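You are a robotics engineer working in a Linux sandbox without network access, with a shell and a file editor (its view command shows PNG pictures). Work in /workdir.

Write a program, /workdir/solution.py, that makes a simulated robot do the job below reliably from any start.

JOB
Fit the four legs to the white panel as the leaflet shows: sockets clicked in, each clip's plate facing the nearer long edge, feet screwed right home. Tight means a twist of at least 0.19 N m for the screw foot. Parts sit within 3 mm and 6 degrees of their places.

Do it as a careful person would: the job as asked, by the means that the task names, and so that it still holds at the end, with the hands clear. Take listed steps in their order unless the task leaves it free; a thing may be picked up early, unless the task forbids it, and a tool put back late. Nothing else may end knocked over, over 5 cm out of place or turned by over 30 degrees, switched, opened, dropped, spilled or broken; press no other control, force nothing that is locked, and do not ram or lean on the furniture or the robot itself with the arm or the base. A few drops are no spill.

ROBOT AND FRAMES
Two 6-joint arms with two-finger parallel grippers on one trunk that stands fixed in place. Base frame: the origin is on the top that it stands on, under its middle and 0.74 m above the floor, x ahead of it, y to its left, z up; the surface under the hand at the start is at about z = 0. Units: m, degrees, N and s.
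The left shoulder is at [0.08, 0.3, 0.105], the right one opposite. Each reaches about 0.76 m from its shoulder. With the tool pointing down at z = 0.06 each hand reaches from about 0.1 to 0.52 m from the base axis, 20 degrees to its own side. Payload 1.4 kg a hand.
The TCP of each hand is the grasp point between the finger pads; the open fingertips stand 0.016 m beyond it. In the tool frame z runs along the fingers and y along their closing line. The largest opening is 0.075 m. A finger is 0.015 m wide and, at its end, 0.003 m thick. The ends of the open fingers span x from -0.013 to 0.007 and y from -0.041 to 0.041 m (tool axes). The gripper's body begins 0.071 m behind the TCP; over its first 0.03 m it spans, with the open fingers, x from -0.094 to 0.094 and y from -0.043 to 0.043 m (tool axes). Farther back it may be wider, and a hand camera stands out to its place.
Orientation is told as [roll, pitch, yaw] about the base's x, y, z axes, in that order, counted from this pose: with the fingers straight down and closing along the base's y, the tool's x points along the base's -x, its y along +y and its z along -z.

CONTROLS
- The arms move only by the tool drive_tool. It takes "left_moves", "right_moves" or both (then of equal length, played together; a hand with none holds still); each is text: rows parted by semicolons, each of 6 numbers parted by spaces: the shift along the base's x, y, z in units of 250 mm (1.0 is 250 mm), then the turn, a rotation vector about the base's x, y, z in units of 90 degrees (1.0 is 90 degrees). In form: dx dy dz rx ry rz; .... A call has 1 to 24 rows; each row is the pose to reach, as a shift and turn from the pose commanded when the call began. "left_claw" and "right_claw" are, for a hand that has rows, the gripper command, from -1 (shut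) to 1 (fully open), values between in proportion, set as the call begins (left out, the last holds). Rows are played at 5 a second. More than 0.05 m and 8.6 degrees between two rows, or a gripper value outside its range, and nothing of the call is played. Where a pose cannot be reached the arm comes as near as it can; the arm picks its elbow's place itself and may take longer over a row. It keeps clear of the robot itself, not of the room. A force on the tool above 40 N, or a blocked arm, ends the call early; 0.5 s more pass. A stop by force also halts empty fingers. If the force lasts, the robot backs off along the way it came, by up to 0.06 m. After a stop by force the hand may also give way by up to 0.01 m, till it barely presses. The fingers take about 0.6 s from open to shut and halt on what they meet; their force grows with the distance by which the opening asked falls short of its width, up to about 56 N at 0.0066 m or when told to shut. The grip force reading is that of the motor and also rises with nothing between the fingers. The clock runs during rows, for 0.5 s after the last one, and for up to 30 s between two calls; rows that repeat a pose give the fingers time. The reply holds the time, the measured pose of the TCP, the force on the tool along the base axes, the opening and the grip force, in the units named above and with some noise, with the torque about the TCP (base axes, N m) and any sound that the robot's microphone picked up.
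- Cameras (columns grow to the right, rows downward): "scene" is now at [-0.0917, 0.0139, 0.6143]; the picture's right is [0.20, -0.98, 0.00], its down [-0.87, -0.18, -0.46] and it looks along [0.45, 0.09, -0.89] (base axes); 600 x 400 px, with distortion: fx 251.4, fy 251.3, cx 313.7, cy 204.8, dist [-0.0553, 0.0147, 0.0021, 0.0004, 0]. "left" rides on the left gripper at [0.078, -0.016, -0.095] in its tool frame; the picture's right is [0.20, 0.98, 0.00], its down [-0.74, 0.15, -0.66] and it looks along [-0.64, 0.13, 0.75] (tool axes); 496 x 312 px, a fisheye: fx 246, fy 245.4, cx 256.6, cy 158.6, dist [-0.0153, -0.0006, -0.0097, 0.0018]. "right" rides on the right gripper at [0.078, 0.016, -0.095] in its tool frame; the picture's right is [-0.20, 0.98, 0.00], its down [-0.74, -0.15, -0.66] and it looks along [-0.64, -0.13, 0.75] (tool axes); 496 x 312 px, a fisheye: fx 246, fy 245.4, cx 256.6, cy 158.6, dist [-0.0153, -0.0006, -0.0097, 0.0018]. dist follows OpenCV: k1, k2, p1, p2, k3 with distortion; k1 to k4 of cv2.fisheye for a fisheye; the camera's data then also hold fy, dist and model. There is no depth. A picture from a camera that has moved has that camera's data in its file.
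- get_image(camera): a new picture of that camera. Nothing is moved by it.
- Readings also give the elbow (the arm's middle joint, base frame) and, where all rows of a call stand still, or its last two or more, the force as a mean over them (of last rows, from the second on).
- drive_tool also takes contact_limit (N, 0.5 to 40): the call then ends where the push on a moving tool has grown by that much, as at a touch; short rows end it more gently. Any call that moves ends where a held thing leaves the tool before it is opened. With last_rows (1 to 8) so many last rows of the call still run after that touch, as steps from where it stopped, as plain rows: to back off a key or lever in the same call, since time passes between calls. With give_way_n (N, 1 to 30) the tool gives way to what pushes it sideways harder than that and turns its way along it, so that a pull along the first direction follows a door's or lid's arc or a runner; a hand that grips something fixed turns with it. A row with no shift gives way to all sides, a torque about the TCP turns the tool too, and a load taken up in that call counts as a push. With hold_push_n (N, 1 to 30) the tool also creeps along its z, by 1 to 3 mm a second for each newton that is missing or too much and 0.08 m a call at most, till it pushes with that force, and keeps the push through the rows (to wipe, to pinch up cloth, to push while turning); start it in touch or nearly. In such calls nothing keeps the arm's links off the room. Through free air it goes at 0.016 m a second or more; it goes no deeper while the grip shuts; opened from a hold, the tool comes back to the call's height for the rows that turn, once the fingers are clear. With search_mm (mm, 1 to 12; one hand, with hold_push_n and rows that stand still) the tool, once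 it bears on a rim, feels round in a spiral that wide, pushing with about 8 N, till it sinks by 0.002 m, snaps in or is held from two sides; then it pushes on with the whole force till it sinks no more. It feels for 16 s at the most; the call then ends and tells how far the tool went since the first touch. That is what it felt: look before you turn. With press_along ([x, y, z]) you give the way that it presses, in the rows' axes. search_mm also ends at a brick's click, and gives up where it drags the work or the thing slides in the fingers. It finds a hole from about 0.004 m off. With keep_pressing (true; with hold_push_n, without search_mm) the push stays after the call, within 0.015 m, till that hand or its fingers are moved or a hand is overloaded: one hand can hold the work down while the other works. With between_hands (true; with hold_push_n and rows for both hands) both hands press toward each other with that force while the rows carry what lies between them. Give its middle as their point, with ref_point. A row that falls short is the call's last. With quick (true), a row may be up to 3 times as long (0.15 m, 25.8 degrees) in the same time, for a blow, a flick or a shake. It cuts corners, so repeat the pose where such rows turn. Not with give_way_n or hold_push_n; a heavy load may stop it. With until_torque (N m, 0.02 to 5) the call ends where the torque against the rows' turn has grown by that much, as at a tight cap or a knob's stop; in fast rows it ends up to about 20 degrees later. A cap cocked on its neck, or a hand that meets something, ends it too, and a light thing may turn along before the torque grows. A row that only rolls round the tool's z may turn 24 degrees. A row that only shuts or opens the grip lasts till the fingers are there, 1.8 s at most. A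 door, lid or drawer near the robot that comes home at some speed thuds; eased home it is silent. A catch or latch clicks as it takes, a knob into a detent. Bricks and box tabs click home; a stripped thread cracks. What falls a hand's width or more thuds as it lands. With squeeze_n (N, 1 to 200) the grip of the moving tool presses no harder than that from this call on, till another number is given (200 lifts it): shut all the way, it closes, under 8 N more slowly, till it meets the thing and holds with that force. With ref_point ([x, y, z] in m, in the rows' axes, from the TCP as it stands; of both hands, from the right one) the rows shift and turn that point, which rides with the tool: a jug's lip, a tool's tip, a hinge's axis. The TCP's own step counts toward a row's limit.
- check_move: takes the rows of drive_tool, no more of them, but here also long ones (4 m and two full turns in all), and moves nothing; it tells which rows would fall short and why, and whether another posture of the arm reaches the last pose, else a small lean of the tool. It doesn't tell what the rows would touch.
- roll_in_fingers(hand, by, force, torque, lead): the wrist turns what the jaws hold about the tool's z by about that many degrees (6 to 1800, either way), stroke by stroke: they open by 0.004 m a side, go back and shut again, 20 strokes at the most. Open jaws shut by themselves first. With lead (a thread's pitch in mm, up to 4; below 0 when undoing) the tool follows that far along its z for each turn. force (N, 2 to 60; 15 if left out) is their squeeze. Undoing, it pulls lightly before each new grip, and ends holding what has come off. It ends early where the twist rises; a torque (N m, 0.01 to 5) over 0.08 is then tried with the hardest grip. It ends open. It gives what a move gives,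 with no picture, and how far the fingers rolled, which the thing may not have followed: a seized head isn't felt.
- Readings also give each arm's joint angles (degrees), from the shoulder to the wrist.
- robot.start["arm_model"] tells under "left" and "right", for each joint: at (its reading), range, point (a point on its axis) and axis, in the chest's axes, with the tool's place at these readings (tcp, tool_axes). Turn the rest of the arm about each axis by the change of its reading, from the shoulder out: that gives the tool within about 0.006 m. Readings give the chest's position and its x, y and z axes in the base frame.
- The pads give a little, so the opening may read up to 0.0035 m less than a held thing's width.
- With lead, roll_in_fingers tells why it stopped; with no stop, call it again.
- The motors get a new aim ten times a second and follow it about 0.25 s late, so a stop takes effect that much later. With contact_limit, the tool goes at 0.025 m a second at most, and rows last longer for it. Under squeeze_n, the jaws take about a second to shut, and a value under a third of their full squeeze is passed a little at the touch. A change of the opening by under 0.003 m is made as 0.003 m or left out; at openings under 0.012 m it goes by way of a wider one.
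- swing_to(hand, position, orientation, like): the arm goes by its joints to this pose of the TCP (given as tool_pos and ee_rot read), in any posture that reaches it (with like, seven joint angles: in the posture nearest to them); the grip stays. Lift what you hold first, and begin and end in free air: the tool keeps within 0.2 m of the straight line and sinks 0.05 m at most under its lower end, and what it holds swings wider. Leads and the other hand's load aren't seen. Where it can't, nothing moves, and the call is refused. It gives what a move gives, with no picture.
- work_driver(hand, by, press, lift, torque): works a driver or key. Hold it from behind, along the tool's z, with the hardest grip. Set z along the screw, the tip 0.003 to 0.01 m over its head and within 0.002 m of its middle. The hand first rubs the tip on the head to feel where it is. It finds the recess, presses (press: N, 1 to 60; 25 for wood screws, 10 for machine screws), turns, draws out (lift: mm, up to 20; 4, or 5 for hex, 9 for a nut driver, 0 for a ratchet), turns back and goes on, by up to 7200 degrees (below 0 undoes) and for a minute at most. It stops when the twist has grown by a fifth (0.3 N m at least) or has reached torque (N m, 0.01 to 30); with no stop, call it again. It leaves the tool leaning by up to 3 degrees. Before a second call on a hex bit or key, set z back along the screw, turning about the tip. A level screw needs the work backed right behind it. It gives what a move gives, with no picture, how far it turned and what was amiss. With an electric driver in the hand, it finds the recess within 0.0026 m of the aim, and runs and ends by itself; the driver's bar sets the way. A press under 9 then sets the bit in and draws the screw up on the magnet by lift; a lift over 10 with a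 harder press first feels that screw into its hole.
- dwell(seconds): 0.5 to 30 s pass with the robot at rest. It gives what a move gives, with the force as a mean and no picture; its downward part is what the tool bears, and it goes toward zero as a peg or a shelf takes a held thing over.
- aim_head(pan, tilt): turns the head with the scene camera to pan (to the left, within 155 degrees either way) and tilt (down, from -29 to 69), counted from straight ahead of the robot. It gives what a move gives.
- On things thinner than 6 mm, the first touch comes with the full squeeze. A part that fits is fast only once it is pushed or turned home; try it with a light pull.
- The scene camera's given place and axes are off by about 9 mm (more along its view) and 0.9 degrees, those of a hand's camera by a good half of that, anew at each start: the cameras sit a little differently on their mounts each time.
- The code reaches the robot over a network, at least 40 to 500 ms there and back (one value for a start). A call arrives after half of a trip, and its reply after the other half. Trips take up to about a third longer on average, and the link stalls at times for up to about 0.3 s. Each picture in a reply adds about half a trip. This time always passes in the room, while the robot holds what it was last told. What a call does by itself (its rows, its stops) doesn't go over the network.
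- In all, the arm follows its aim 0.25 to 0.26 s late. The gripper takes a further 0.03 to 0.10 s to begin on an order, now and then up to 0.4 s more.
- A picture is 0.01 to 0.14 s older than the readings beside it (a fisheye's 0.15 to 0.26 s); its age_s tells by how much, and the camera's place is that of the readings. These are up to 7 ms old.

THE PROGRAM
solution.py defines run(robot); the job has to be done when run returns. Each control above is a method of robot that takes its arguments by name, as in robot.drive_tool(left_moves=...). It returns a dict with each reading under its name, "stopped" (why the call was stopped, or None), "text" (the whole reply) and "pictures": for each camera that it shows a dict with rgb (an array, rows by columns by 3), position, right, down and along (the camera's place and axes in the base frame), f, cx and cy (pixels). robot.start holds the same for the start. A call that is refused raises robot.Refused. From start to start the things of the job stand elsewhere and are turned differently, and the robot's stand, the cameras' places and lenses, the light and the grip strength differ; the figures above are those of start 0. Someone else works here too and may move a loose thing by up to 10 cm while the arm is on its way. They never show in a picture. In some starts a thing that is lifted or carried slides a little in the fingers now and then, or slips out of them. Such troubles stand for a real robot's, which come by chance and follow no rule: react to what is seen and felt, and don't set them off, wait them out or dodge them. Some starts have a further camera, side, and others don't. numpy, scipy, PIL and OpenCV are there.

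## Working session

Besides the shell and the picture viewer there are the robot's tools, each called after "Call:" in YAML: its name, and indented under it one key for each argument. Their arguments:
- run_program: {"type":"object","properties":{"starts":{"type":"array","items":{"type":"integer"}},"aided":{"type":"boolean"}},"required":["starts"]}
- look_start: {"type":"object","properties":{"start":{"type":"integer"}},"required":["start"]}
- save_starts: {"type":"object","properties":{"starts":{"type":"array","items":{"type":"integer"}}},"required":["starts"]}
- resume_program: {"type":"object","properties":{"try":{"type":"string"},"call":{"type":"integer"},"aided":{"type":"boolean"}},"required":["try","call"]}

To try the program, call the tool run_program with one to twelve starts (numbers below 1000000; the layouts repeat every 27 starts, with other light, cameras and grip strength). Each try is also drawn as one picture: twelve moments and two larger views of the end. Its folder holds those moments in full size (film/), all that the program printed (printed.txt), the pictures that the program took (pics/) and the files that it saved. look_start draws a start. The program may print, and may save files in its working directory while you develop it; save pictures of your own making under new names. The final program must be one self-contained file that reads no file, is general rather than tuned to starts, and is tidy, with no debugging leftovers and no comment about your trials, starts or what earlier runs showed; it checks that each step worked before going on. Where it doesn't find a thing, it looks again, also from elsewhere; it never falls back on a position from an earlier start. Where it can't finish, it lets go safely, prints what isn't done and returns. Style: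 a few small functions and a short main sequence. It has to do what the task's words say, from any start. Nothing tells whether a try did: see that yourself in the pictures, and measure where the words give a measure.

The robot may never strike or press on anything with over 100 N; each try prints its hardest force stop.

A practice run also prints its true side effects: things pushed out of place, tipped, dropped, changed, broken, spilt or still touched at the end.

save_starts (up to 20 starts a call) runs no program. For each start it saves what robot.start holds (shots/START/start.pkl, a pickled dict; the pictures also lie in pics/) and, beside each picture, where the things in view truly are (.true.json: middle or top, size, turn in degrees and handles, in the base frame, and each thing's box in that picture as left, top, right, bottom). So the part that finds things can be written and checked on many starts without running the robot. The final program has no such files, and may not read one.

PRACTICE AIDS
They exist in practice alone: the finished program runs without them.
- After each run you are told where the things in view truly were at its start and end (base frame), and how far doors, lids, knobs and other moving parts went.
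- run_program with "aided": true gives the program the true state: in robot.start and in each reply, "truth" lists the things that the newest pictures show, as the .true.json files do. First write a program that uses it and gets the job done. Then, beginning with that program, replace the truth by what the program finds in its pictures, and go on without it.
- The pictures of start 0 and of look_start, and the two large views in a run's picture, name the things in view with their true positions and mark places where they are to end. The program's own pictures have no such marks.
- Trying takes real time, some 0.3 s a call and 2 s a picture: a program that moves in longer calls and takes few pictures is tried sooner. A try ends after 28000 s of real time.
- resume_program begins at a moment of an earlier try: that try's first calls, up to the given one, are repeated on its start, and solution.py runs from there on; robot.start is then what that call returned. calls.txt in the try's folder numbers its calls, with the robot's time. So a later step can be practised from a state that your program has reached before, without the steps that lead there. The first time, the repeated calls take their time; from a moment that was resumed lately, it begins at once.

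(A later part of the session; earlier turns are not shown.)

```bash
cd /workdir && cat src/i_bench.py src/j_plan.py src/k_carry.py
```

```text
# ---------------------------------------------------------------- what is known of the table

UNSEEN = [block(0.3, 0.1, 0.1, 1, 1), block(0.8, 0.1, 0.28, 0.33, 0.45)]  # room for things not yet looked at
NEAR_LOOK, FAR_LOOK, PARKED = np.array([[0, -20, 100, 84, 0, 90], [0, 0, 85, 70, 0, -90], [50, -20, 100, 80, 0, 0]])
SWEEPS = {'left': (range(-85, 141, 25), range(100, -51, -25)), 'right': (range(-70, 81, 25), range(50, -51, -25))}


def mirrored(arm, joints):
    """A posture of the left arm, for either arm."""
    return joints * [arm.sign, 1, 1, 1, arm.sign, arm.sign]


class Bench:
    """The arms and the things around them. While one arm works, the other is parked."""

    def __init__(self, robot):
        self.robot = robot
        self.arms = [Arm(robot, side) for side in SHOULDERS]
        self.panel, self.fixed, self.surveys = None, UNSEEN, 0
        self.loose, self.legs, self.finished = [], [{} for _ in HOLES], []
        self.vacated = {kind: [] for kind in KINDS}  # where parts stood upright before they were taken
        self.shunned = []  # the camera's places at grasps that went wrong
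        self.thread_left = [THREAD for _ in HOLES]  # degrees until each foot is down; None once it is tight

    def hole(self, leg):
        """The pose of a leg's hole, with x toward the nearer long edge."""
        return self.panel @ shift(*HOLES[leg]) @ turn(z=180 * (HOLES[leg, 0] < 0))

    def parts(self, but=None):
        return [part for parts in [self.loose, *map(dict.values, self.legs)] for part in parts if part is not but]

    def lacking(self, kind):
        return [leg for leg, parts in enumerate(self.legs) if kind not in parts]

    def blocks(self, arm, but=None):
        other_arm = block(0.1, -0.38 * arm.sign, 0.6, 0.05, 0.1, 0.08)
        return self.fixed + [other_arm] + [each for part in self.parts(but) for each in part.blocks()]

    def travel(self, arm, goal):
        load = None if arm.held is None else arm.held.balls()
        if not arm.follow(plan_way(arm, goal, self.blocks(arm) + [RACKS], load)):
            raise Failed('the %s arm was stopped on its way' % arm.side)

    def park(self, but=None):
        for arm in self.arms:
            if arm is not but and abs(arm.aim - mirrored(arm, PARKED)).max() > 1:
                self.travel(arm, mirrored(arm, PARKED))

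    def views_from(self, arm, postures):
        self.park(but=arm)
        arm.grip(OPEN)
        views = []
        for joints in postures:
            self.travel(arm, joints)
            views.append(arm.look())
        return views

    def calibrate(self):
        """Finds the panel and calibrates both arms on it."""
        for arm in self.arms:
            arm.follow([arm.joints + [0, -15, 15, -10, 0, 0]])
        self.park()
        random = np.random.default_rng(1)
        for pan, tilt in (15, 58), (0, 50), (35, 62), (15, 45):
            rough = find_panel(head_view(self.robot, pan, tilt))
            if rough is not None:
                views = {}
                for arm in self.arms:
                    postures = calibration_postures(arm, rough, self.blocks(arm), arm.look(), random)
                    views[arm] = self.views_from(arm, postures)
                self.panel = calibrate(views, rough)
            if self.panel is not None:
                return
        raise Failed('the panel is not to be found')

    def survey(self):
        """Looks over the whole table for the loose parts, each time from other places."""
        views, aside = [], self.surveys * 10 % 25
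        self.surveys += 1
        for arm in self.arms:
            postures = np.array([mirrored(arm, look + [swing - aside, 0, 0, 0, 0, 0])
                                 for look, swings in zip((NEAR_LOOK, FAR_LOOK), SWEEPS[arm.side]) for swing in swings])
            views += self.views_from(arm, postures[clearance(arm, postures, self.blocks(arm)) > 0.02])
        SURVEYED(self, views)
        self.take_stock(views)
        DEBUG('survey', *['%s %s' % (part.kind, TRUE(part)) for part in self.loose], sep='\n   ')

    def take_stock(self, views):
        if self.fixed is UNSEEN:
            self.fixed = panel_blocks(self.panel) + find_leaflet(views, self.panel)
        self.loose, known = [], list(self.fixed)
        for part in self.parts():
            known += part.blocks()
            for view in views:
                part.hide_in(view)
        self.loose = loose_parts(views, known, [kind for kind in KINDS for _ in self.lacking(kind)])


# ---------------------------------------------------------------- choosing what to move

KINDS = ('socket', 'tube', 'clip', 'foot')
SEAT = {'socket': -0.0125, 'tube': 0.005, 'clip': 0.0275, 'foot': 0.0865}  # a part's lower end over the panel
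ENTRY = {'socket': 0.0125, 'tube': 0.0225, 'clip': 0.0725, 'foot': 0.0135}  # how far it slides to get there
CLIP_LEAD = 7  # screwing the foot home turns the clip back by about so many degrees
OVER = 0.035
PUSH = 33
RING_WIDTH = 0.008  # of the fingers, when they are to fit into a clip's ring but not through its gap
BETWEEN_ARMS = lattice([0.11, 0.13], np.arange(-0.14, 0.15, 0.02), [0])


def seat_of(bench, kind, leg):
    return bench.hole(leg) @ shift(z=SEAT[kind]) @ turn(z=CLIP_LEAD)


def seat_risks(bench, arm, kind, leg):
    force = PUSH * DOWN * (kind == 'socket')
    return grasp_risks(arm, kind, seat_of(bench, kind, leg), bench.blocks(arm), ENTRY[kind] + OVER, 0, force)


def eye_before(arm, tool):
    return place(backed(tool, BACK) @ arm.mount)


def pick_risks(bench, arm, part):
    """The risk of each grasp of a loose part. The camera should see it, and not from where a grasp went wrong."""
    blocks, eyes = bench.blocks(arm, part), eye_before(arm, part.pose @ grasps(part.kind))
    sight = gaps(np.linspace(np.broadcast_to(part.middle, eyes.shape), eyes, 8)[1:], blocks).min(0)
    risk = grasp_risks(arm, part.kind, part.pose, blocks) + 3 * np.clip(1 - sight / 0.015, 0, 1)
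    return risk + sum(4 * np.exp(-(norm(eyes - eye) / 0.05) ** 2) for eye in bench.shunned)


def room_at(places, blocks):
    """How far places on the table lie from what stands on it, up to 7 cm."""
    return gaps(places + [0, 0, 0.2], [[x, y, 1, *rest] for x, y, _, *rest in blocks]).clip(None, 0.07)


def free_spots(bench, kind):
    """Poses at which a part can be set down to be grasped anew."""
    spots, blocks = [], bench.blocks(bench.arms[0])
    for places, most in (BETWEEN_ARMS, 3), (np.reshape(bench.vacated[kind], (-1, 3)), 6):
        for spot in places[np.argsort(abs(places[:, 1]) / 10 - room_at(places, blocks))]:
            if len(spots) < most and room_at(spot, blocks) > 0.04 and all(norm(spot - other) > 0.05 for other in spots):
                spots.append(spot)
    return [shift(*spot) @ turn(z=yaw) for spot in spots for yaw in (range(0, 360, 30) if kind == 'clip' else [0])]


def next_move(bench, kind):
    """The safest way to get a part to a leg that lacks it: the arm, the part, the risks of putting it down,
    and either the leg or a spot where it has to be set down on the way. None where there is no way."""
    parts = [part for part in bench.loose if part.kind == kind]
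    picks = {(arm, part): pick_risks(bench, arm, part) for arm in bench.arms for part in parts}
    seats = [(arm, leg, seat_risks(bench, arm, kind, leg)) for arm in bench.arms for leg in bench.lacking(kind)]
    moves = [(paired(kind, picks[arm, part], put).min(), arm, part, put, leg, None)
             for arm, leg, put in seats for part in parts]
    if all(move[0] > 5 for move in moves):
        for spot in free_spots(bench, kind):
            there = {arm: grasp_risks(arm, kind, spot, bench.blocks(arm)) for arm in bench.arms}
            onward = 3 + min(paired(kind, there[arm], put).min() for arm, _, put in seats)
            moves += [(paired(kind, pick, there[arm]).min() + onward, arm, part, there[arm], None, spot)
                      for (arm, part), pick in picks.items()]
    risk, *move = min(moves, key=lambda move: move[0], default=[np.inf])
    if risk < np.inf: DEBUG('move', kind, 'leg', move[3], 'risk', risk, move[0].side, move[1].middle, 'direct' if move[4] is None else place(move[4]))  # DEBUG
    return move if risk < np.inf else None


def best_drag(bench, clip):
    """The arm, the fingers' pose in the ring and the slide that best bring a clip to where it can be grasped."""
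    in_ring = grasps('clip')[abs(LEANS - 5) <= 15].reshape(-1, 4, 4)
    tools, drags = clip.pose @ in_ring, []
    blocks = {arm: bench.blocks(arm, clip) for arm in bench.arms}
    for slide in circle(0.04, count=12):
        room = room_at(place(clip.pose) + [slide / 2, slide], blocks[bench.arms[0]] + STANDS)
        after = min(grasp_risks(arm, 'clip', shift(*slide) @ clip.pose, blocks[arm]).min() for arm in bench.arms)
        for arm in bench.arms * int(room.min() > 0.022):
            way = [tools, backed(tools, BACK), shift(*slide) @ tools, shift(*slide + [0, 0, LIFT]) @ tools]
            risk = risks(arm, way, blocks[arm], RING_WIDTH) + min(after, 15) - room.sum() / 0.005
            drags.append((risk.min(), arm, in_ring[risk.argmin()], slide))
    risk, *drag = min(drags, key=lambda drag: drag[0], default=[np.inf])
    if risk == np.inf:
        raise Failed('a clip is out of reach')
    DEBUG('drag', risk, drag[0].side, drag[2], drag[0].readings_for(clip.pose @ drag[1]).round())
    return drag


# ---------------------------------------------------------------- picking up and putting down

def best_grasp(bench, arm, part, put, stay):
    """The tool's pose for a grasp that also suits putting the part down; stay favours the hand's present turn."""
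    tools = (part.pose @ grasps(part.kind)).reshape(-1, 4, 4)
    risk = paired(part.kind, pick_risks(bench, arm, part), put).ravel()
    risk += stay * norm(turn_between(arm.tool, tools))
    if risk.min() == np.inf:
        raise Failed('a %s cannot be grasped' % part.kind)
    DEBUG('  grasp lean', LEANS[risk.argmin() // len(SPINS)], 'risk', risk.min(), arm.readings_for(tools[risk.argmin()]).round())
    return tools[risk.argmin()]


@contextlib.contextmanager
def trying_grasp(bench, arm, tool):
    """A grasp at which something goes wrong is shunned from then on."""
    bench.shunned.append(eye_before(arm, tool))
    yield
    bench.shunned.pop()


def find_again(views, part, last_seen):
    """A part's pose in close views. It is taken to lie as surveyed unless they clearly show otherwise."""
    kind = part.kind
    pose, score = refine(views, kind, part.pose, [0.002] * 3 + loose_turns(kind, part.pose), (3, 2))
    pose, score = best([(pose, score + 0.07), find_part(views, kind, part.middle),
                        find_part(views, kind, last_seen, 0.005)])
    DEBUG('  look', score, TRUE(Part(kind, pose), True))
    if score < LEAST_SCORE[kind]:
        KEEP('lost', views, part)
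        raise Failed('a %s is no longer where it was' % kind)
    return pose


def home_in(bench, arm, part, put):
    """Nears a part in stages, finding it anew at each; gives the tool's pose for the grasp."""
    tool, surveyed, views = best_grasp(bench, arm, part, put, 0), copy.copy(part), []
    for back in BACK, 0.04, 0.03:
        with trying_grasp(bench, arm, tool):
            bench.travel(arm, arm.readings_for(backed(tool, back)))
            views.append(arm.look())
            for other in bench.parts(but=part):
                other.hide_in(views[-1])
            part.pose = find_again(views, surveyed, part.middle)
        tool = best_grasp(bench, arm, part, put, 0.05 * len(views))
    KEEP('pick', views, part)
    return tool


def holds(arm, kind):
    return abs(arm.width - GRIP_WIDTH[kind]) < 0.004


def squared(pose):
    """A part's pose in the tool's frame, once the pads have brought its axis midway between them."""
    pose = turn(*np.degrees(np.cross(pose[:3, 2], pose[:3, 2] * [1, 0, 1]))) @ pose
    return shift(y=-pose[1, 3]) @ pose


def close_on(bench, arm, kind, tool):
    """Slides the open fingers round a part and shuts them. A rack that they meet is remembered."""
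    if not (arm.slide_to(backed(tool, 0.03)) and arm.slide_to(tool, 0.01)):
        x, y, z = min(apply(arm.tool, finger_balls(arm.width)[:, :3]), key=lambda point: point[2])
        if abs(z - RACK_TOP) < 0.007:
            bench.fixed.append(block(x, y, RACK_TOP, radius=0.008))
        DEBUG('  met', x, y, z, arm.force)
        raise Failed('the fingers met something at a %s' % kind)
    arm.settle(tool, 0.001)
    before = MM(place(arm.tool) - place(tool))  # DEBUG
    arm.grip(0, 25 if kind == 'clip' else 200)
    DEBUG('  shut', before, MM(place(arm.tool) - place(tool)), MM(arm.width))
    if not holds(arm, kind):
        raise Failed('the fingers missed a %s' % kind)


def pick(bench, arm, part, put):
    bench.park(but=arm)
    arm.grip(opening(part.kind))
    tool = home_in(bench, arm, part, put)
    with trying_grasp(bench, arm, tool):
        close_on(bench, arm, part.kind, tool)
    bench.loose.remove(part)
    if part.pose[2, 2] > np.cos(np.radians(4)):
        bench.vacated[part.kind].append(place(part.pose))
    arm.held = Part(part.kind, squared(inv(arm.tool) @ part.pose), part.pose)
    arm.slide_to(shift(z=LIFT) @ arm.tool, 0.016)
    look_at_load(arm)


def find_load(view, tool, held):
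    """The pose of a held part, which may have slid or swung between the pads."""
    kind, steps = held.kind, np.linspace(-0.008, 0.008, 17)
    slides, guesses = lattice(steps, [0], steps) @ tool[:3, :3].T, []
    for swing in range(-9, 10, 3):
        pose = tool @ shift(z=0.008) @ turn(y=swing) @ shift(z=-0.008) @ held.pose
        scores = contrast([view], kind, pose, slides, 1) - 0.02 * (norm(slides) / 0.005) ** 2 - 0.01 * (swing / 5) ** 2
        guesses.append((scores.max(), shift(*slides[scores.argmax()]) @ pose))
    poses = [tool @ held.pose] + [pose for _, pose in sorted(guesses, key=lambda guess: -guess[0])[:3]]
    freedom = [0.002] * 3 + [2, 2, 2 * (kind == 'clip')]
    kept, *moved = (refine([view], kind, pose, freedom, (2, 2, 1.5)) for pose in poses)
    DEBUG('  fits', kept[1], best(moved)[1])
    return (best(moved) if best(moved)[1] > kept[1] + 0.06 else kept)[0]


def look_at_load(arm):
    """Finds how the held part sits in the fingers; gives the view with that part ruled out."""
    kind = arm.held.kind
    view = arm.look(whole=kind == 'clip')
    if not holds(arm, kind):
        raise Failed('a %s slipped from the fingers' % kind)
    view.mingled = [kind]
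    pose = find_load(view, arm.tool, arm.held)
    DEBUG('  load', MM(place(inv(view.tool) @ pose) - place(arm.held.pose)), turn_between(arm.held.pose, inv(view.tool) @ pose).round(1), MM(arm.width), TRUE(Part(kind, pose), True))
    KEEP('load', [view], Part(kind, view.tool @ arm.held.pose))
    arm.held.pose = inv(arm.tool) @ pose
    arm.hide_in(view)
    Part(kind, pose).hide_in(view)
    return view


def carry_over(bench, arm, targets, height, force=NO_FORCE):
    """Carries the held part to a height over the handiest of some poses; gives that pose, spun as suits the arm."""
    kind = arm.held.kind
    poses = np.concatenate([target @ turn(z=SPINS[:1] if kind == 'clip' else SPINS) for target in targets])
    tools = poses @ inv(arm.held.pose)
    risk = risks(arm, [tools, shift(z=height) @ tools], bench.blocks(arm), opening(kind), force, slack=2)
    goal = arm.readings_for(shift(z=height) @ tools[risk.argmin()])
    DEBUG('  carry risk', risk.min(), goal.round())
    if risk.min() == np.inf:
        raise Failed('a %s cannot be put down as it is held' % kind)
    bench.travel(arm, goal)
    return poses[risk.argmin()]


def let_go(arm, lift):
    """Opens the fingers and lifts the hand; gives the part as it was left."""
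    arm.push(0)
    part = Part(arm.held.kind, arm.tool @ arm.held.pose)
    arm.grip(opening(part.kind))
    arm.held, tool = None, arm.tool
    arm.slide_to(shift(z=0.012) @ tool, 0.007)
    arm.slide_to(shift(z=lift) @ tool, 0.02)
    return part


def set_down(bench, arm, spots):
    spot = carry_over(bench, arm, spots, LIFT)
    look_at_load(arm)
    tool = spot @ inv(arm.held.pose)
    if arm.slide_to(shift(z=0.008) @ tool):
        arm.slide_to(shift(z=-0.004) @ tool, 0.003)
    DEBUG('  down', MM(place(arm.tool) - place(tool)), arm.force)
    if place(arm.tool)[2] - place(tool)[2] > 0.012:
        bench.fixed.append(block(*place(spot)[:2], RACK_TOP, radius=0.008))
        raise Failed('a %s cannot be set down' % arm.held.kind)
    bench.loose.append(let_go(arm, LIFT))


def drag_free(bench, clip):
    """Draws a clip that lies too near something away from it, with the fingertips in its ring."""
    arm, in_ring, slide = best_drag(bench, clip)
    bench.park(but=arm)
    arm.grip(RING_WIDTH)
    bench.travel(arm, arm.readings_for(backed(clip.pose @ in_ring, BACK)))
    tool = find_again([arm.look()], clip, clip.middle) @ in_ring
    if arm.slide_to(backed(tool, 0.03)) and arm.slide_to(tool, 0.006) and not arm.slide_to(shift(*slide) @ tool, 0.008):
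        bench.fixed.append(block(*(place(arm.tool) + slide)[:2], RACK_TOP, radius=0.008))
    DEBUG('  dragged', MM(place(arm.tool) - place(tool)), arm.force)
    arm.slide_to(shift(*-slide / 8 + [0, 0, LIFT]) @ arm.tool)
```

```bash
cd /workdir && cat src/l_fit.py src/m_screw.py src/y_main.py src/z_debug.py
```

```text
# ---------------------------------------------------------------- fitting a part

UNDER = {'tube': 'socket', 'clip': 'tube', 'foot': 'tube'}
CAPTURE = {'socket': 0.0012, 'tube': 0.0013, 'clip': 0.0007, 'foot': 0.0016}  # how far off a part still goes in
SPOTS = lattice(*[np.linspace(-0.009, 0.009, 61)] * 2, [0])


def find_fitted(views, parts, kind, freedom, moves=(np.eye(4),)):
    """Refines the pose of one of a leg's parts from some moves of it, with the parts that hide it ruled out."""
    views = [copy.copy(view) for view in views]
    for view in views:
        view.free, view.mingled = view.free.copy(), ['clip']
        for other in parts.values():
            if other.kind != kind and (other.kind, kind) not in (('socket', 'clip'), ('tube', 'foot')):
                other.hide_in(view, 0.025 * (kind == 'clip' and other.kind == 'tube'))
    return best(refine(views, kind, parts[kind].pose @ move, freedom) for move in moves)


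def mouth_shift(bench, view, kind, leg):
    """How far from its expected place the view shows what the part goes into."""
    if kind == 'socket':
        expected, mouth = bench.panel, HOLES[leg]
        pose, score = refine([view], 'panel', expected, [0.002] * 3 + [0.4] * 3)
    else:
        expected, mouth = bench.hole(leg) @ shift(z=SEAT[UNDER[kind]]), [0, 0, HEIGHT[UNDER[kind]]]
        freedom = [0.0015] * 3 + [0.5 if kind == 'tube' else 1.5] * 2 + [0]
        pose, score = find_fitted([view], bench.legs[leg], UNDER[kind], freedom)
        DEBUG('  under', TRUE(Part(UNDER[kind], pose), True))
    DEBUG('  mouth', score, MM((apply(pose, [mouth]) - apply(expected, [mouth]))[0]))
    return (apply(pose, [mouth]) - apply(expected, [mouth]))[0] * (score > 0.25)


def held_end(arm):
    return place(arm.tool @ arm.held.pose)


def click_in(arm, mouth):
    """Presses the socket down harder and harder, unless it stands on the rim; tells whether it clicked home."""
    clicks = arm.clicks
    for force in 10, 18, 24, 30, PUSH, PUSH + 3:
        pushed = arm.push(force)
        DEBUG('    push', force, MM(held_end(arm) - mouth), arm.force)
        if arm.clicks > clicks or not pushed or force > 10 and held_end(arm)[2] > mouth[2] - 0.002:
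            break
    arm.push(force / 2)
    arm.push(3)
    return arm.clicks > clicks


def hop(arm, mouth, hover):
    """Lowers the held part from just above a mouth; tells whether it went in."""
    tool = mouth @ inv(arm.held.pose)
    arm.slide_to(shift(z=hover) @ tool, 0.008)
    arm.settle(shift(z=hover) @ tool, 0.0006, 3)
    if arm.held.kind != 'socket':
        return arm.slide_to(shift(z=-min(ENTRY[arm.held.kind] - 0.0035, 0.016)) @ tool, 0.003)
    arm.slide_to(shift(z=-0.005) @ tool, 0.003)
    return click_in(arm, place(mouth))


def lift_off(arm):
    """Lifts the held part a little and shakes it, so that a tube on which it has jammed drops back into its socket."""
    arm.push(0)
    tool = shift(z=0.012) @ arm.tool
    for x, y in (0, 0), (0.007, 0), (-0.007, 0), (0, 0.007), (0, -0.007), (0, 0):
        arm.slide_to(shift(x, y) @ tool, 0.015)


def feel_in(bench, arm, leg, seat):
    """Gets the held part past the mouth. Where it lands on the rim, it is tried at the spot that is then the
    likeliest, with a new look now and then. Gives the seat as it was felt."""
    kind, untried = arm.held.kind, np.ones(len(SPOTS))
    mouth = shift(z=ENTRY[kind]) @ seat
    for _ in range(8):
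        seen, hover = mouth_shift(bench, look_at_load(arm), kind, leg), 0.005
        for _ in range(4):
            odds = untried / (1 + (norm((SPOTS - seen)[:, :2]) / 0.002) ** 2) ** 2
            spot = SPOTS[ndimage.gaussian_filter(odds.reshape(61, 61), 2.5).argmax()] + seen * [0, 0, 1]
            went, landed = hop(arm, shift(*spot) @ mouth, hover), held_end(arm) - place(mouth)
            DEBUG('   hop', MM(spot)[:2], went, MM(landed), arm.force)
            inside = landed[2] < seen[2] - 0.006
            if went or inside and kind == 'foot':  # once its thread has caught, a foot would draw the tube out
                return shift(*landed[:2], seen[2]) @ seat
            for tried, weight in (landed, 0.9), (spot, 0.4):
                untried *= 1 - weight * np.exp(-(norm((SPOTS - tried)[:, :2]) / CAPTURE[kind]) ** 4)
            if inside:
                break
            hover = np.clip(landed[2] - seen[2] + 0.0035, 0.002, 0.012)
            arm.push(0)
        lift_off(arm)
        arm.slide_to(shift(z=OVER) @ mouth @ inv(arm.held.pose))
        untried **= 0.75
    raise Failed('a %s does not go into its place' % kind)


def lower(arm, tool):
    """Slides the held part down to its seat, easing off where it binds; gives the distance that is left."""
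    for _ in range(3):
        if arm.slide_to(shift(z=0.003) @ tool, 0.008):
            arm.slide_to(shift(z=-0.003) @ tool, 0.003)
            break
        DEBUG('  binds', MM(place(arm.tool) - place(tool)), arm.force)
        arm.push(0)
        tool = shift(*(place(arm.tool) - place(tool))[:2]) @ tool
    DEBUG('  seated', MM(place(arm.tool) - place(tool)), arm.force)
    return place(arm.tool)[2] - place(tool)[2]


def fit(bench, arm, leg):
    """Puts the held part onto a leg, and checks that it stays there."""
    kind = arm.held.kind
    seat = carry_over(bench, arm, [seat_of(bench, kind, leg)], ENTRY[kind] + OVER, PUSH * DOWN * (kind == 'socket'))
    tool = feel_in(bench, arm, leg, seat) @ inv(arm.held.pose)
    short = 0 if kind == 'socket' else lower(arm, tool)
    if short > 0.006 and kind == 'tube':  # a clip slides down the rest of the way, and a foot is screwed down
        lift_off(arm)
        raise Failed('a tube sticks in its socket')
    let_go(arm, ENTRY[kind] + OVER - short)
    parts = dict(bench.legs[leg], **{kind: Part(kind, seat)})
    if kind != 'clip':  # a clip shows better from the side, when its foot is screwed in
        view, moves = arm.look(), shift(*lattice(*[[-0.004, 0, 0.004]] * 2, [short]).T)
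        _, score = find_fitted([view], parts, kind, [0.0015] * 3 + [1, 1, 0], moves)
        pose = _  # DEBUG
        DEBUG('  fitted', score, MM(place(pose) - place(seat)), turn_between(seat, pose).round(1), TRUE(Part(kind, pose), True))
        KEEP('fitted%d' % leg, [view], parts[kind])
        if score < 0.38:
            raise Failed('a %s has not stayed in its place' % kind)
    bench.legs[leg] = parts


def add_part(bench, kind):
    """Gets a part to a leg, setting it down on the way where one grasp will not do."""
    for _ in range(3):
        move = next_move(bench, kind)
        if move is None:
            break
        arm, part, put, leg, spot = move
        pick(bench, arm, part, put)
        if spot is None:
            return fit(bench, arm, leg)
        set_down(bench, arm, [spot])
    clips = [part for part in bench.loose if part.kind == kind == 'clip']
    if clips:
        drag_free(bench, clips[bench.surveys % len(clips)])
    raise Failed('no %s can be got to its place' % kind)


# ---------------------------------------------------------------- screwing a foot home

HOME = 0.0775  # the lower end of a foot that is home, over the panel
THREAD = 1150  # degrees that run a foot down, with some to spare
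TIGHT = 0.19 + 0.03  # as the wrist feels it, with its own friction
WAYS = 0, -30, 30, -60, 60, -90, 90  # to wedge a tube, counted from the clip's plate


class Twister:
    """A hand at a leg's foot. The tube stands loose in its socket, and only friction keeps it from turning along:
    pressing down is enough to run the foot in, and for the last twist the tube is also tipped and wedged over, best
    toward the clip's plate. Tipped away from the plate, it takes the clip along."""

    def __init__(self, bench, leg):
        self.hole, self.parts = bench.hole(leg), bench.legs[leg]
        self.angle = self.give = self.tilt = self.way = self.wedge = 0
        self.arm, self.half, self.wedging_way, self.grasp, self.above = self.choose_grasp(bench)

    def choose_grasp(self, bench):
        """The arm, half of its stroke, the way to wedge the tube, the grasp and the pose from which it is reached."""
        def risks_over(half, tilt=0, way=0, lift=0, force=NO_FORCE):
            force = (self.hole @ turn(z=way))[:3, :3] @ force
            risk = grasp_risks(arm, 'foot', self.foot(0, tilt, way), blocks, lift, 0, force)
            return [ndimage.maximum_filter1d(risk, 2 * k + 1, mode='wrap') for k in half]

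        entry = np.searchsorted(LEANS, np.maximum(LEANS, 15))  # an upright hand cannot rise far near the shoulder
        choices = []
        for arm in bench.arms:
            blocks = bench.blocks(arm, self.parts['foot'])
            always = np.maximum(risks_over([0], lift=0.035)[0][entry], *risks_over([2], 6, 180, force=10 * DOWN))
            turning = risks_over(range(7), force=18 * DOWN)
            for way in WAYS:
                wedging, = risks_over([2], 6, way, force=[9.5, 0, -36])
                for half in 3, 4, 5, 6:
                    risk = np.max([always, wedging, turning[half]], 0) + 24 / half + abs(way) / 30
                    choices.append((risk.min(), arm, 10 * half, way, *np.unravel_index(risk.argmin(), risk.shape)))
        risk, arm, half, way, lean, spin = min(choices, key=lambda choice: choice[0])
        if risk == np.inf:
            raise Failed('a foot cannot be turned')
        DEBUG('screw', 'risk', risk - 240 / half, arm.side, 'half', half, 'way', way, 'lean', LEANS[lean], arm.readings_for(self.foot(0) @ grasps('foot')[lean, spin]).round())
        above = shift(z=0.035) @ self.foot(0) @ grasps('foot')[entry[lean], spin]
        return arm, half, way, grasps('foot')[lean, spin], above

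    def foot(self, angles, tilt=0, way=0):
        """The foot's pose, with the tube tipped over its lower edge some way round from the nearer long edge."""
        edge = turn(z=way) @ shift(0.016, 0, SEAT['tube'])
        return self.hole @ edge @ turn(y=tilt) @ inv(edge) @ shift(z=HOME - 0.0015) @ turn(z=angles)

    def go(self, end, push=0, step=0.04):
        """Turns the hand about the leg, pressing on the foot."""
        feet = self.foot(np.linspace(self.angle, end, 2 + int(abs(end - self.angle) / 10))[1:], self.tilt, self.way)
        joints, caps, self.angle = self.arm.readings_for(feet @ self.grasp), place(feet @ shift(z=0.031)), end
        push = min(push, 1 / strain(self.arm.lead(joints, caps, DOWN)).max())
        force, moment = [[self.wedge, 0, -push], [0, 0.02 * self.wedge, 0]] @ (self.hole @ turn(z=self.way))[:3, :3].T
        if not self.arm.follow(joints + self.give + self.arm.lead(joints, caps, force, moment), step):
            raise Failed('the hand was stopped while it turned a foot')

    def twist(self):
        """The twist that the hand feels about the foot."""
        cap = place(self.arm.tool @ inv(self.grasp) @ shift(z=0.031))
        return (self.arm.torque + np.cross(place(self.arm.tool) - cap, self.arm.force))[2]

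    def take(self, angle, push):
        """Grips the foot with the hand turned by an angle, and presses on it."""
        self.go(angle)
        self.arm.settle(self.foot(angle) @ self.grasp, 0.0015, 2)
        self.arm.grip(0)
        if not holds(self.arm, 'foot'):
            raise Failed('the fingers missed a foot')
        self.go(angle, push, 0.015)

    def tip(self, push, tilt, way, wedge=0):
        self.give = self.arm.joints - self.arm.readings_for(self.foot(self.angle) @ self.grasp)
        self.tilt, self.way, self.wedge = tilt, way, wedge
        self.go(self.angle, push, 0.005)

    def release(self):
        """Lets go; a leg that was tipped is first pressed straight into the panel again."""
        if self.tilt:
            self.tilt = self.wedge = 0
            self.go(self.angle, PUSH, 0.01)
            DEBUG('   pressed', self.arm.force)
        self.give = 0
        self.go(self.angle, 2, 0.015)
        self.arm.grip(opening('foot'))

    def run_down(self):
        """One stroke; gives the degrees that the foot went."""
        self.take(self.half, 18)
        self.go(-self.half, 18)
        DEBUG('   stroke', self.twist(), self.arm.force, MM(place(self.arm.tool) - place(self.foot(self.angle) @ self.grasp)))
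        self.release()
        return 2 * self.half - 7

    def tighten(self):
        """One stroke against the thread's end, in long steps, as the tube would creep along with short ones.
        Gives the twist that the foot stood."""
        push, twists = PUSH, []
        self.take(22, 26)
        before = LEG(self, True)  # DEBUG
        self.tip(push, 6, self.wedging_way, 9.5)
        for angle in 20, 17, 4, -9, -22:
            push = np.clip(push + 0.6 * (PUSH - norm(self.arm.force)), 25, 42)
            self.go(angle, push)
            twists.append(self.twist())
        DEBUG('   tighten', before[-3:], push, (self.arm.aim - self.arm.joints).round(1), np.mean(twists[-3:]), np.round(twists, 2), self.arm.force, MM(place(self.arm.tool) - place(self.foot(self.angle, 6, self.way) @ self.grasp)), LEG(self, True))
        self.release()
        return np.mean(twists[-3:])

    def find_clip(self):
        """Looks from both sides how far the clip's plate faces askew."""
        views = []
        for angle in sorted([-self.half, self.half], key=lambda angle: abs(angle - self.angle)):
            self.go(angle)
            views.append(self.arm.look())
        pose, score = find_fitted(views, self.parts, 'clip', [0.0015] * 3 + [1, 1, 6], turn(z=range(-24, 13, 6)))
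        if score < 0.36:
            pose, score = find_fitted(views, self.parts, 'clip', [0.0015] * 3 + [1, 1, 6], turn(z=range(-177, 180, 6)))
        DEBUG('  clip', score, yaw_of(inv(self.hole) @ pose), MM(place(pose) - place(self.parts['clip'].pose)), LEG(self))
        KEEP('clip', views, Part('clip', pose))
        if score < 0.25:
            raise Failed('a clip is not to be seen on its leg')
        return yaw_of(inv(self.hole) @ pose)

    def straighten_clip(self):
        """Turns the clip toward the edge, tipping the tube farther while it does not follow; gives what is left."""
        askew, tilt = self.find_clip(), 5.5
        for _ in range(8):
            if abs(askew) < 2.5:
                break
            before, start = askew, np.clip(askew / 2, -20, 20)
            self.take(start, 8.5)
            self.tip(10, tilt, askew + 180)
            self.go(-start, 10)
            DEBUG('   turn', start, tilt, self.twist(), self.arm.force, LEG(self, True))
            self.release()
            askew = self.find_clip()
            tilt = min(tilt + 0.4 * ((before - askew) / start < 0.8), 7.1)
        return askew


def screw_home(bench, leg):
    """Runs a foot down, tightens it, and turns the clip to face the edge."""
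    hand = Twister(bench, leg)
    arm = hand.arm
    bench.park(but=arm)
    arm.grip(opening('foot'))
    bench.travel(arm, arm.readings_for(hand.above))
    if not arm.slide_to(hand.foot(0) @ hand.grasp):
        raise Failed('the fingers met something at a foot')
    twists = []
    while bench.thread_left[leg] is not None:
        if len(twists) == 6:
            raise Failed('a foot does not come tight')
        while bench.thread_left[leg] > 0:
            bench.thread_left[leg] -= hand.run_down()
        twists.append(hand.tighten())
        bench.thread_left[leg] = None if sum(twist > TIGHT for twist in twists) == 2 else 200 * (twists[-1] < 0.1)
    hand.parts['foot'].pose = hand.hole @ shift(z=HOME)
    askew = hand.straighten_clip()
    hand.go(0)
    arm.slide_to(hand.above)
    if abs(askew) > 4.5:
        raise Failed('a clip stays askew')
    bench.finished.append(leg)


# ---------------------------------------------------------------- the job

TRIES = 9


def free_hands(bench):
    """After a mishap: lifts the hands, and sets down what they hold."""
    for arm in bench.arms:
        if arm.held and holds(arm, arm.held.kind):
            arm.push(0)
            kind, ends = arm.held.kind, held_end(arm) - apply(bench.panel, HOLES)
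            on_leg = norm(ends[:, :2]).min() < 0.03
            arm.slide_to(shift(z=max(SEAT[kind] + ENTRY[kind] + OVER - ends[0, 2], 0) if on_leg else 0.01) @ arm.tool)
            set_down(bench, arm, free_spots(bench, kind) + [arm.held.origin])
        elif abs(arm.aim - mirrored(arm, PARKED)).max() > 1:
            arm.follow([arm.joints], 0.01)
            arm.grip(min(arm.width + 0.018, OPEN) if arm.width < 0.048 else OPEN)
            arm.held = None
            arm.slide_to(shift(z=0.03) @ arm.tool)


def attempt(bench, step, *what):
    """Does a step; where it goes wrong, the table is looked over and it is begun anew."""
    for tries in range(TRIES):
        try:
            if tries or bench.fixed is UNSEEN:
                free_hands(bench)
                bench.survey()
                CHECK(bench)
            return step(bench, *what)
        except (Failed, bench.robot.Refused) as trouble:
            DEBUG('FAILED', trouble)
            if tries == TRIES - 1:
                raise
            print('Looking again, as %s.' % trouble)


def build_legs(bench):
    for kind in KINDS:
        while bench.lacking(kind):
            attempt(bench, add_part, kind)
            CHECK(bench)
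            for leg, parts in enumerate(bench.legs):
                if 'foot' in parts and leg not in bench.finished:
                    attempt(bench, screw_home, leg)
                    CHECK(bench)


def give_up(bench, trouble):
    print('Not finished: %s.' % trouble)
    for leg, parts in enumerate(bench.legs):
        if leg not in bench.finished:
            lacking = [kind for kind in KINDS if kind not in parts] + ['screwing home']
            print('Leg %d lacks: %s.' % (leg + 1, ', '.join(lacking)))
    with contextlib.suppress(Failed, bench.robot.Refused):
        free_hands(bench)
    with contextlib.suppress(Failed, bench.robot.Refused):
        for arm in bench.arms:
            if arm.held:  # there was no good place for it, so it is lowered onto what lies beneath
                arm.slide_to(shift(z=-held_end(arm)[2]) @ arm.tool, 0.005)
                let_go(arm, LIFT)
        bench.park()


def run(robot):
    robot = Spy(robot)  # DEBUG
    bench = Bench(robot)
    try:
        bench.calibrate()
        build_legs(bench)
        bench.park()
        print('All four legs are fitted.')
    except (Failed, robot.Refused) as trouble:
        give_up(bench, trouble)


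import pickle, time
np.set_printoptions(precision=4, suppress=True, linewidth=200)
_LOG = []; SPY = []
KIND = {'leg socket': 'socket', 'leg tube': 'tube', 'plinth clip': 'clip', 'screw foot': 'foot'}
def DEBUG(*a, sep=' '):
    if not _LOG: _LOG.append(open('log.txt', 'w'))
    _LOG[0].write(('%d ' % SPY[0].calls if SPY else '') + sep.join(('%.4g' % x if isinstance(x, (float, np.floating)) else str(x)) for x in a) + '\n'); _LOG[0].flush()
def DUMP(name, thing):
    pickle.dump(thing, open(name + '.pkl', 'wb'))
def slim(v): return dict(v.__dict__, rgb=None, free=None)
class Spy:
    """counts calls and keeps the newest truth"""
    def __init__(s, robot): s.r = robot; s.start = robot.start; s.Refused = robot.Refused; s.truth = []; s.last = []; s.calls = 0; s.pics = 0; s.note(robot.start); SPY[:] = [s]
    def note(s, r):
        for t in r.get('truth') or []:
            s.truth = [u for u in s.truth if not (u['name'] == t['name'] and norm(np.subtract(u['centre'], t['centre'])) < 0.03)] + [t]
        s.last = r.get('truth') or s.last
    def __getattr__(s, k):
        def f(**a):
            if s.calls > 3600: raise RuntimeError('too many calls')
            s.calls += 1; r = getattr(s.r, k)(**a); s.note(r)
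            heard = [l for l in r['text'].split('\n') if l.startswith('heard')]
            heard += [l[:150] for l in r['text'].split('\n') if 'out of reach' in l]
            if r['stopped'] or heard: DEBUG('!!', k, r['stopped'] or '', *heard)
            return r
        return f
_TR = []
def TRACE(arm, rows):
    if not _TR: _TR.append(open('trace.txt', 'w'))
    _TR[0].write(' '.join('%.4f' % v for v in [SPY[0].calls, arm.sign, rows, bool(arm.reply['stopped']), arm.width, *arm.aim, *arm.joints, *arm.force, *arm.torque, *place(arm.tool)]) + '\n'); _TR[0].flush()
def MM(x): return np.round(np.asarray(x) * 1000, 1)
def TRUE(part, newest=False):
    c = place(part.pose @ shift(0.0065 * (part.kind == 'clip'), 0, HEIGHT[part.kind] / 2)); tilt = np.degrees(np.arccos(min(1, part.pose[2, 2])))
    out = '%s tilt %.0f' % (c.round(3), tilt) + (' yaw %.1f' % yaw_of(part.pose) if part.kind == 'clip' else '')
    ts = [t for t in (SPY[0].last if newest else SPY[0].truth) if t['name'] in KIND and (not newest or KIND[t['name']] == part.kind)] if SPY else []
    if not ts: return out
    t = min(ts, key=lambda t: norm(t['centre'] - c) + 0.03 * (KIND[t['name']] != part.kind))
    return out + ' | %s off %s tilt %d yaw %d' % (KIND[t['name']] if KIND[t['name']] != part.kind else 'ok', MM(c - t['centre']).round().astype(int), t['tilt'], (t['yaw'] + (90 if part.kind == 'clip' else 180)) % 360 - 180 + (0 if part.kind != 'clip' else 0) if part.kind != 'clip' else (t['yaw'] + 90) % 360 - 180)
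def state_of(bench):
    return dict({k: v for k, v in bench.__dict__.items() if k not in ('robot', 'arms', 'loose', 'legs')}, loose=[(p.kind, p.pose) for p in bench.loose], legs=[{k: p.pose for k, p in leg.items()} for leg in bench.legs],
                arms=[{k: v for k, v in a.__dict__.items() if k not in ('robot', 'reply', 'held')} for a in bench.arms], calls=SPY[0].calls if SPY else 0)
def SURVEYED(bench, views): DUMP('survey_%d' % SPY[0].calls, dict(state_of(bench), views=[slim(v) for v in views], truth=SPY[0].truth))
def CHECK(bench):
    bench.arms[0].drive([bench.arms[0].aim]); DEBUG('CHECKPOINT'); DUMP('state_%d' % SPY[0].calls, state_of(bench))
SHOTS = []
def KEEP(tag, views, part):
    SHOTS.append(dict(tag=tag, call=SPY[0].calls, views=[slim(v) for v in views], kind=part.kind, pose=part.pose, truth=SPY[0].last)); DUMP('shot_%d_%s' % (SPY[0].calls, tag), SHOTS.pop())
def restore(bench, st):
    bench.__dict__.update({k: v for k, v in st.items() if k not in ('arms', 'loose', 'legs', 'calls', 'views', 'truth')})
    bench.loose = [Part(*p) for p in st['loose']]; bench.legs = [{k: Part(k, p) for k, p in leg.items()} for leg in st['legs']]
    for a, d in zip(bench.arms, st['arms']): a.__dict__.update(d)
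    if SPY: SPY[0].calls = st['calls']
    return bench
def LEG(hand, snap=False):
    if snap and SPY[0].last: SPY[0].get_image(camera=hand.arm.side)
    out = {}
    for t in SPY[0].last:
        if t['name'] in KIND and norm((t['centre'] - place(hand.hole))[:2]) < 0.03: out[KIND[t['name']]] = t
    s = ' '.join('%s %.0f/%d' % (k[0], (t['yaw'] + 270 * (k == 'clip') - yaw_of(hand.hole) * (k == 'clip') + 180) % 360 - 180, t['tilt']) for k, t in sorted(out.items()))
    if 'foot' in out and 'tube' in out: s += ' z %.3f rel %d' % (out['foot']['centre'][2], (out['foot']['yaw'] - out['tube']['yaw']) % 360)
    return s
```

```bash
cd /workdir && cat x34.py xs.py t114.py ed.py sm.sh; ls runs | tail -50 | tr '\n' ' '; ls -d src*
```

```text
@guarded
def run(robot):
    import os
    here = int(os.getcwd().split('_start')[-1].split('_')[0]); rng = np.random.default_rng(here)
    bench = Bench(Spy(robot)); bench.calibrate(); bench.survey(); CHECK(bench)
    DUMP('before', SPY[0].truth)
    travel = bench.travel
    def dropping(arm, goal):
        path = np.vstack([arm.aim, plan_way(arm, goal, bench.blocks(arm) + [RACKS], arm.held.balls())])
        fine = np.vstack([np.linspace(a, b, 60) for a, b in zip(path, path[1:])])
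        poses = tool_at(arm.side, fine)
        way = np.r_[0, np.cumsum(np.maximum(norm(np.diff(place(poses), axis=0)) / 0.04, norm(turn_between(poses[:-1], poses[1:])) / 7))]
        at = lambda m: np.array([np.interp(m, way, c) for c in fine.T])
        u = rng.uniform(0.05, 0.8) * way[-1]
        arm.follow([at(m) for m in np.linspace(0, u, 8)])
        DEBUG('DROP', arm.held.kind, place(arm.tool @ arm.held.pose))
        arm.drive([at(u + 0.9 * k) for k in range(1, 5)], min(arm.width + 0.015, OPEN))
        arm.held = None
    for kind in ['socket', 'foot', 'clip'] * 3 + ['tube', 'tube']:
        try:
            arm, part, put, leg, spot = next_move(bench, kind)
            pick(bench, arm, part, put)
            bench.travel = dropping
            leg = int(rng.integers(4))
            carry_over(bench, arm, [spot] if spot is not None else [seat_of(bench, kind, k) for k in range(4) if k != leg], LIFT if spot is not None else ENTRY[kind] + OVER)
        except (Failed, TypeError) as e:
            DEBUG('FAILED', e)
        bench.__dict__.pop("travel", None)
        try: free_hands(bench)
        except Failed as e: DEBUG('FAILED', e)
        bench.fixed = bench.fixed
    SPY[0].truth = []
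    bench.survey(); CHECK(bench); bench.park()
    for pan in 40, 0, -40: head_view(bench.robot, pan, 55)
    DUMP('after', SPY[0].truth)
    print('done')

def resumed(robot, run, state, anchor=True):
    import os
    here = os.getcwd().split('_start')[-1].split('_')[0]
    spy = Spy(robot); spy.start = dict(spy.start, pictures=pickle.load(open('/workdir/shots/0/start.pkl', 'rb'))['pictures'])
    bench = restore(Bench(spy), pickle.load(open('/workdir/runs/%s_start%s/state_%d.pkl' % (run, here, state), 'rb')))
    if int(run) <= 38:
        import glob
        D = pickle.load(open(sorted(glob.glob('/workdir/runs/%s_start%s/survey_*.pkl' % (run, here)))[0], 'rb'))
        for arm in bench.arms:
            V = [d for d in D['views'] if (d['on_tool'][1, 3] < 0) == (arm.side == 'left')]
            Rs = [(given_pose(d['lens']) @ inv(d['on_tool']))[:3, :3] for d in V]
            x = np.linalg.lstsq(np.vstack([np.c_[R, np.eye(3)] for R in Rs]), np.concatenate([R @ place(d['on_tool']) for R, d in zip(Rs, V)]), rcond=None)[0]
            M = V[0]['on_tool'].copy(); M[:3, 3] = x[:3]
            arm.mount = M @ arm.mount; arm.base = shift(*x[3:]) @ arm.base
    for arm in bench.arms:
        r = arm.read(SPY[0].start)
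        if anchor and abs(arm.joints - arm.aim).max() > 2:
            arm.anchor()
    return bench
def guarded(f):
    def run(robot):
        import traceback
        try: f(robot)
        except Exception as e: DEBUG('CRASH', traceback.format_exc()[-900:]); print('CRASH', repr(e))
    return run
def resumed_at(robot, run, call, leg=None):
    """state in the middle of a step: last checkpoint, held part from the last load shot, aims from the trace"""
    import os, glob
    d = '/workdir/runs/%s_start%s/' % (run, os.getcwd().split('_start')[-1].split('_')[0])
    last = lambda pat, k: max((n, f) for f in glob.glob(d + pat) for n in [int(f.split('/')[-1].split('_')[1].split('.')[0])] if n <= call)
    bench = resumed(robot, run, last('state_*.pkl', 1)[0], False); SPY[0].calls = call
    T = np.loadtxt(d + 'trace.txt'); T = T[T[:, 0] <= call]
    for arm in bench.arms: arm.aim = T[T[:, 1] == arm.sign][-1, 5:11]
    arm = bench.arms[int(T[-1, 1] < 0)]
    D = pickle.load(open(last('shot_*_load.pkl', 1)[1], 'rb')); v = D['views'][0]
    view = View(v['lens'], v['pose']); view.mingled = [D['kind']]
    held = Part(D['kind'], inv(v['tool']) @ D['pose'])
    arm.held = Part(D['kind'], inv(v['tool']) @ find_load(view, v['tool'], held), shift(0.12, 0, 0))
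    return bench, arm
def AT(arm, bench, leg):
    SPY[0].get_image(camera=arm.side); out = ''
    for t in SPY[0].last:
        if t['name'] in KIND and norm((t['centre'] - place(bench.hole(leg)))[:2]) < 0.04: out += ' %s %s/%d' % (KIND[t['name']][0], MM(t['centre']).astype(int), t['tilt'])
    return out
"""offline survey against the truth: python t114.py GLOB [v]"""
from t113 import *
import time
from multiprocessing import Pool
def tilt_of(P): return np.degrees(np.arccos(np.clip(P[2,2],-1,1)))
def centre_of(kind,P): return apply(P,[[0.0065*(kind=='clip'),0,HEIGHT[kind]/2]])[0]
def bench_of(D):
    b = Bench.__new__(Bench); b.arms = [Arm.__new__(Arm) for _ in range(2)]; S.SPY[:] = []
    restore(b, D)
    for a in b.arms: a.held = None
    return b
def one(f):
    D = pickle.load(open(f, 'rb'))
    T = [t for t in D['truth'] if t['name'] in KIND]
    if not T: return f + ' no truth'
    V = [sview(d) for d in D['views']]; b = bench_of(D)
    log = []; S.DEBUG = lambda *a, **k: log.append(a)
    t0 = time.time(); b.take_stock(V); dt = time.time() - t0; parts = b.loose
    sites = [a for a in log if a[0] == 'site']; out = []
    T = [t for t in T if not any(KIND[t['name']] == k and norm(centre_of(k, p.pose) - t['centre']) < 0.02 for leg in b.legs for k, p in leg.items())]
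    C = np.array([centre_of(p.kind, p.pose) for p in parts]); N = np.array([min((t['centre'] for t in T), key=lambda x: norm(c - x)) for c in C]); g = norm(C - N) < 0.035
    A = np.c_[C[:, :2] - [.3, .1], np.ones(len(C))]; W = np.linalg.solve(A[g].T @ A[g] + np.diag([.01, .01, 1e-6]), A[g].T @ (N - C)[g])
    used = []
    for p, s, c in zip(parts, sites, C + A @ W):
        t = min(T, key=lambda t: norm(c - t['centre']) + 0.02 * (KIND[t['name']] != p.kind)); tt = t['tilt']
        if p.kind == 'clip': tt = min(tt, 180 - tt)
        ok = KIND[t['name']] == p.kind and norm(c - t['centre']) < 0.01 and abs(tilt_of(p.pose) - tt) < 15
        if norm(c - t['centre']) < 0.025 and KIND[t['name']] == p.kind: used.append(id(t))
        if not ok or len(sys.argv) > 2 and (tt > 45 or t['centre'][2] > 0.024 and p.kind != 'tube' and t['centre'][2] != 0.035):
            out.append('%s %s %.2f at %s off %s tilt %d/%d %s %s' % ('  ok' if ok else 'BAD ', p.kind, s[2], c.round(3), MM(c - t['centre']).round(), tilt_of(p.pose), t['tilt'], KIND[t['name']], s[3]))
    out += ['MISS %s %s %d' % (KIND[t['name']], t['centre'], t['tilt']) for t in T if id(t) not in used]
    return '%s %ds n %d/%d min %.2f lead %.2f' % (f[14:-4], dt, len(parts), len(T), min([a[2] for a in sites] + [1]), min([1] + [a[2] - max([0] + [v for k, v in a[3].items() if k != a[1]]) for a in sites])) + ''.join('\n    ' + o for o in out)
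if __name__ == '__main__':
    fs = sorted(glob.glob('/workdir/' + sys.argv[1]))
    for r in Pool(2).imap(one, fs): print(r, flush=True)
def rep(f,a,b):
    f=f if '.' in f else __import__('glob').glob(f'/workdir/src/{f}_*.py')[0]
    s=open(f).read(); assert s.count(a)==1,(f,a,s.count(a)); open(f,'w').write(s.replace(a,b))
#!/bin/bash
# compact summary of a run
for d in runs/$1_start*; do echo "== ${d#*start}: $(awk '/ move /{printf "%s%s%s", (n?":"n" ":" "), substr($3,1,1), ($5=="None"?">":$5); n=0} / hop /{n++} /screw risk/{printf "%s S", (n?":"n:""); n=0} /FAILED/{$2=""; printf " [%s]", $0} /!!/&&!/heard/{printf " !%s", $1} /!!.*pop/{printf " POP%s", $1} /!!.*thud/{printf " THUD%s", $1} /!!.*crack/{printf " CRACK%s", $1}' $d/log.txt | cut -c1-900)"; done
065_start439 065_start440 066_start440 067_start440 068_start441 068_start442 068_start443 068_start444 068_start445 068_start446 068_start447 068_start448 068_start449 068_start450 068_start451 068_start452 069_start405 069_start406 069_start407 069_start408 069_start409 069_start410 069_start411 069_start412 069_start413 069_start414 070_start453 070_start454 070_start455 070_start456 070_start457 070_start458 070_start459 070_start460 070_start461 070_start462 070_start463 070_start464 071_start415 071_start416 071_start417 071_start418 071_start419 071_start420 071_start421 071_start422 071_start423 071_start424 071_start425 071_start426 src
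src_032
src_038b
src_044
src_048
src_055
src_059
src_062
src_065
src_068
src_lying
```

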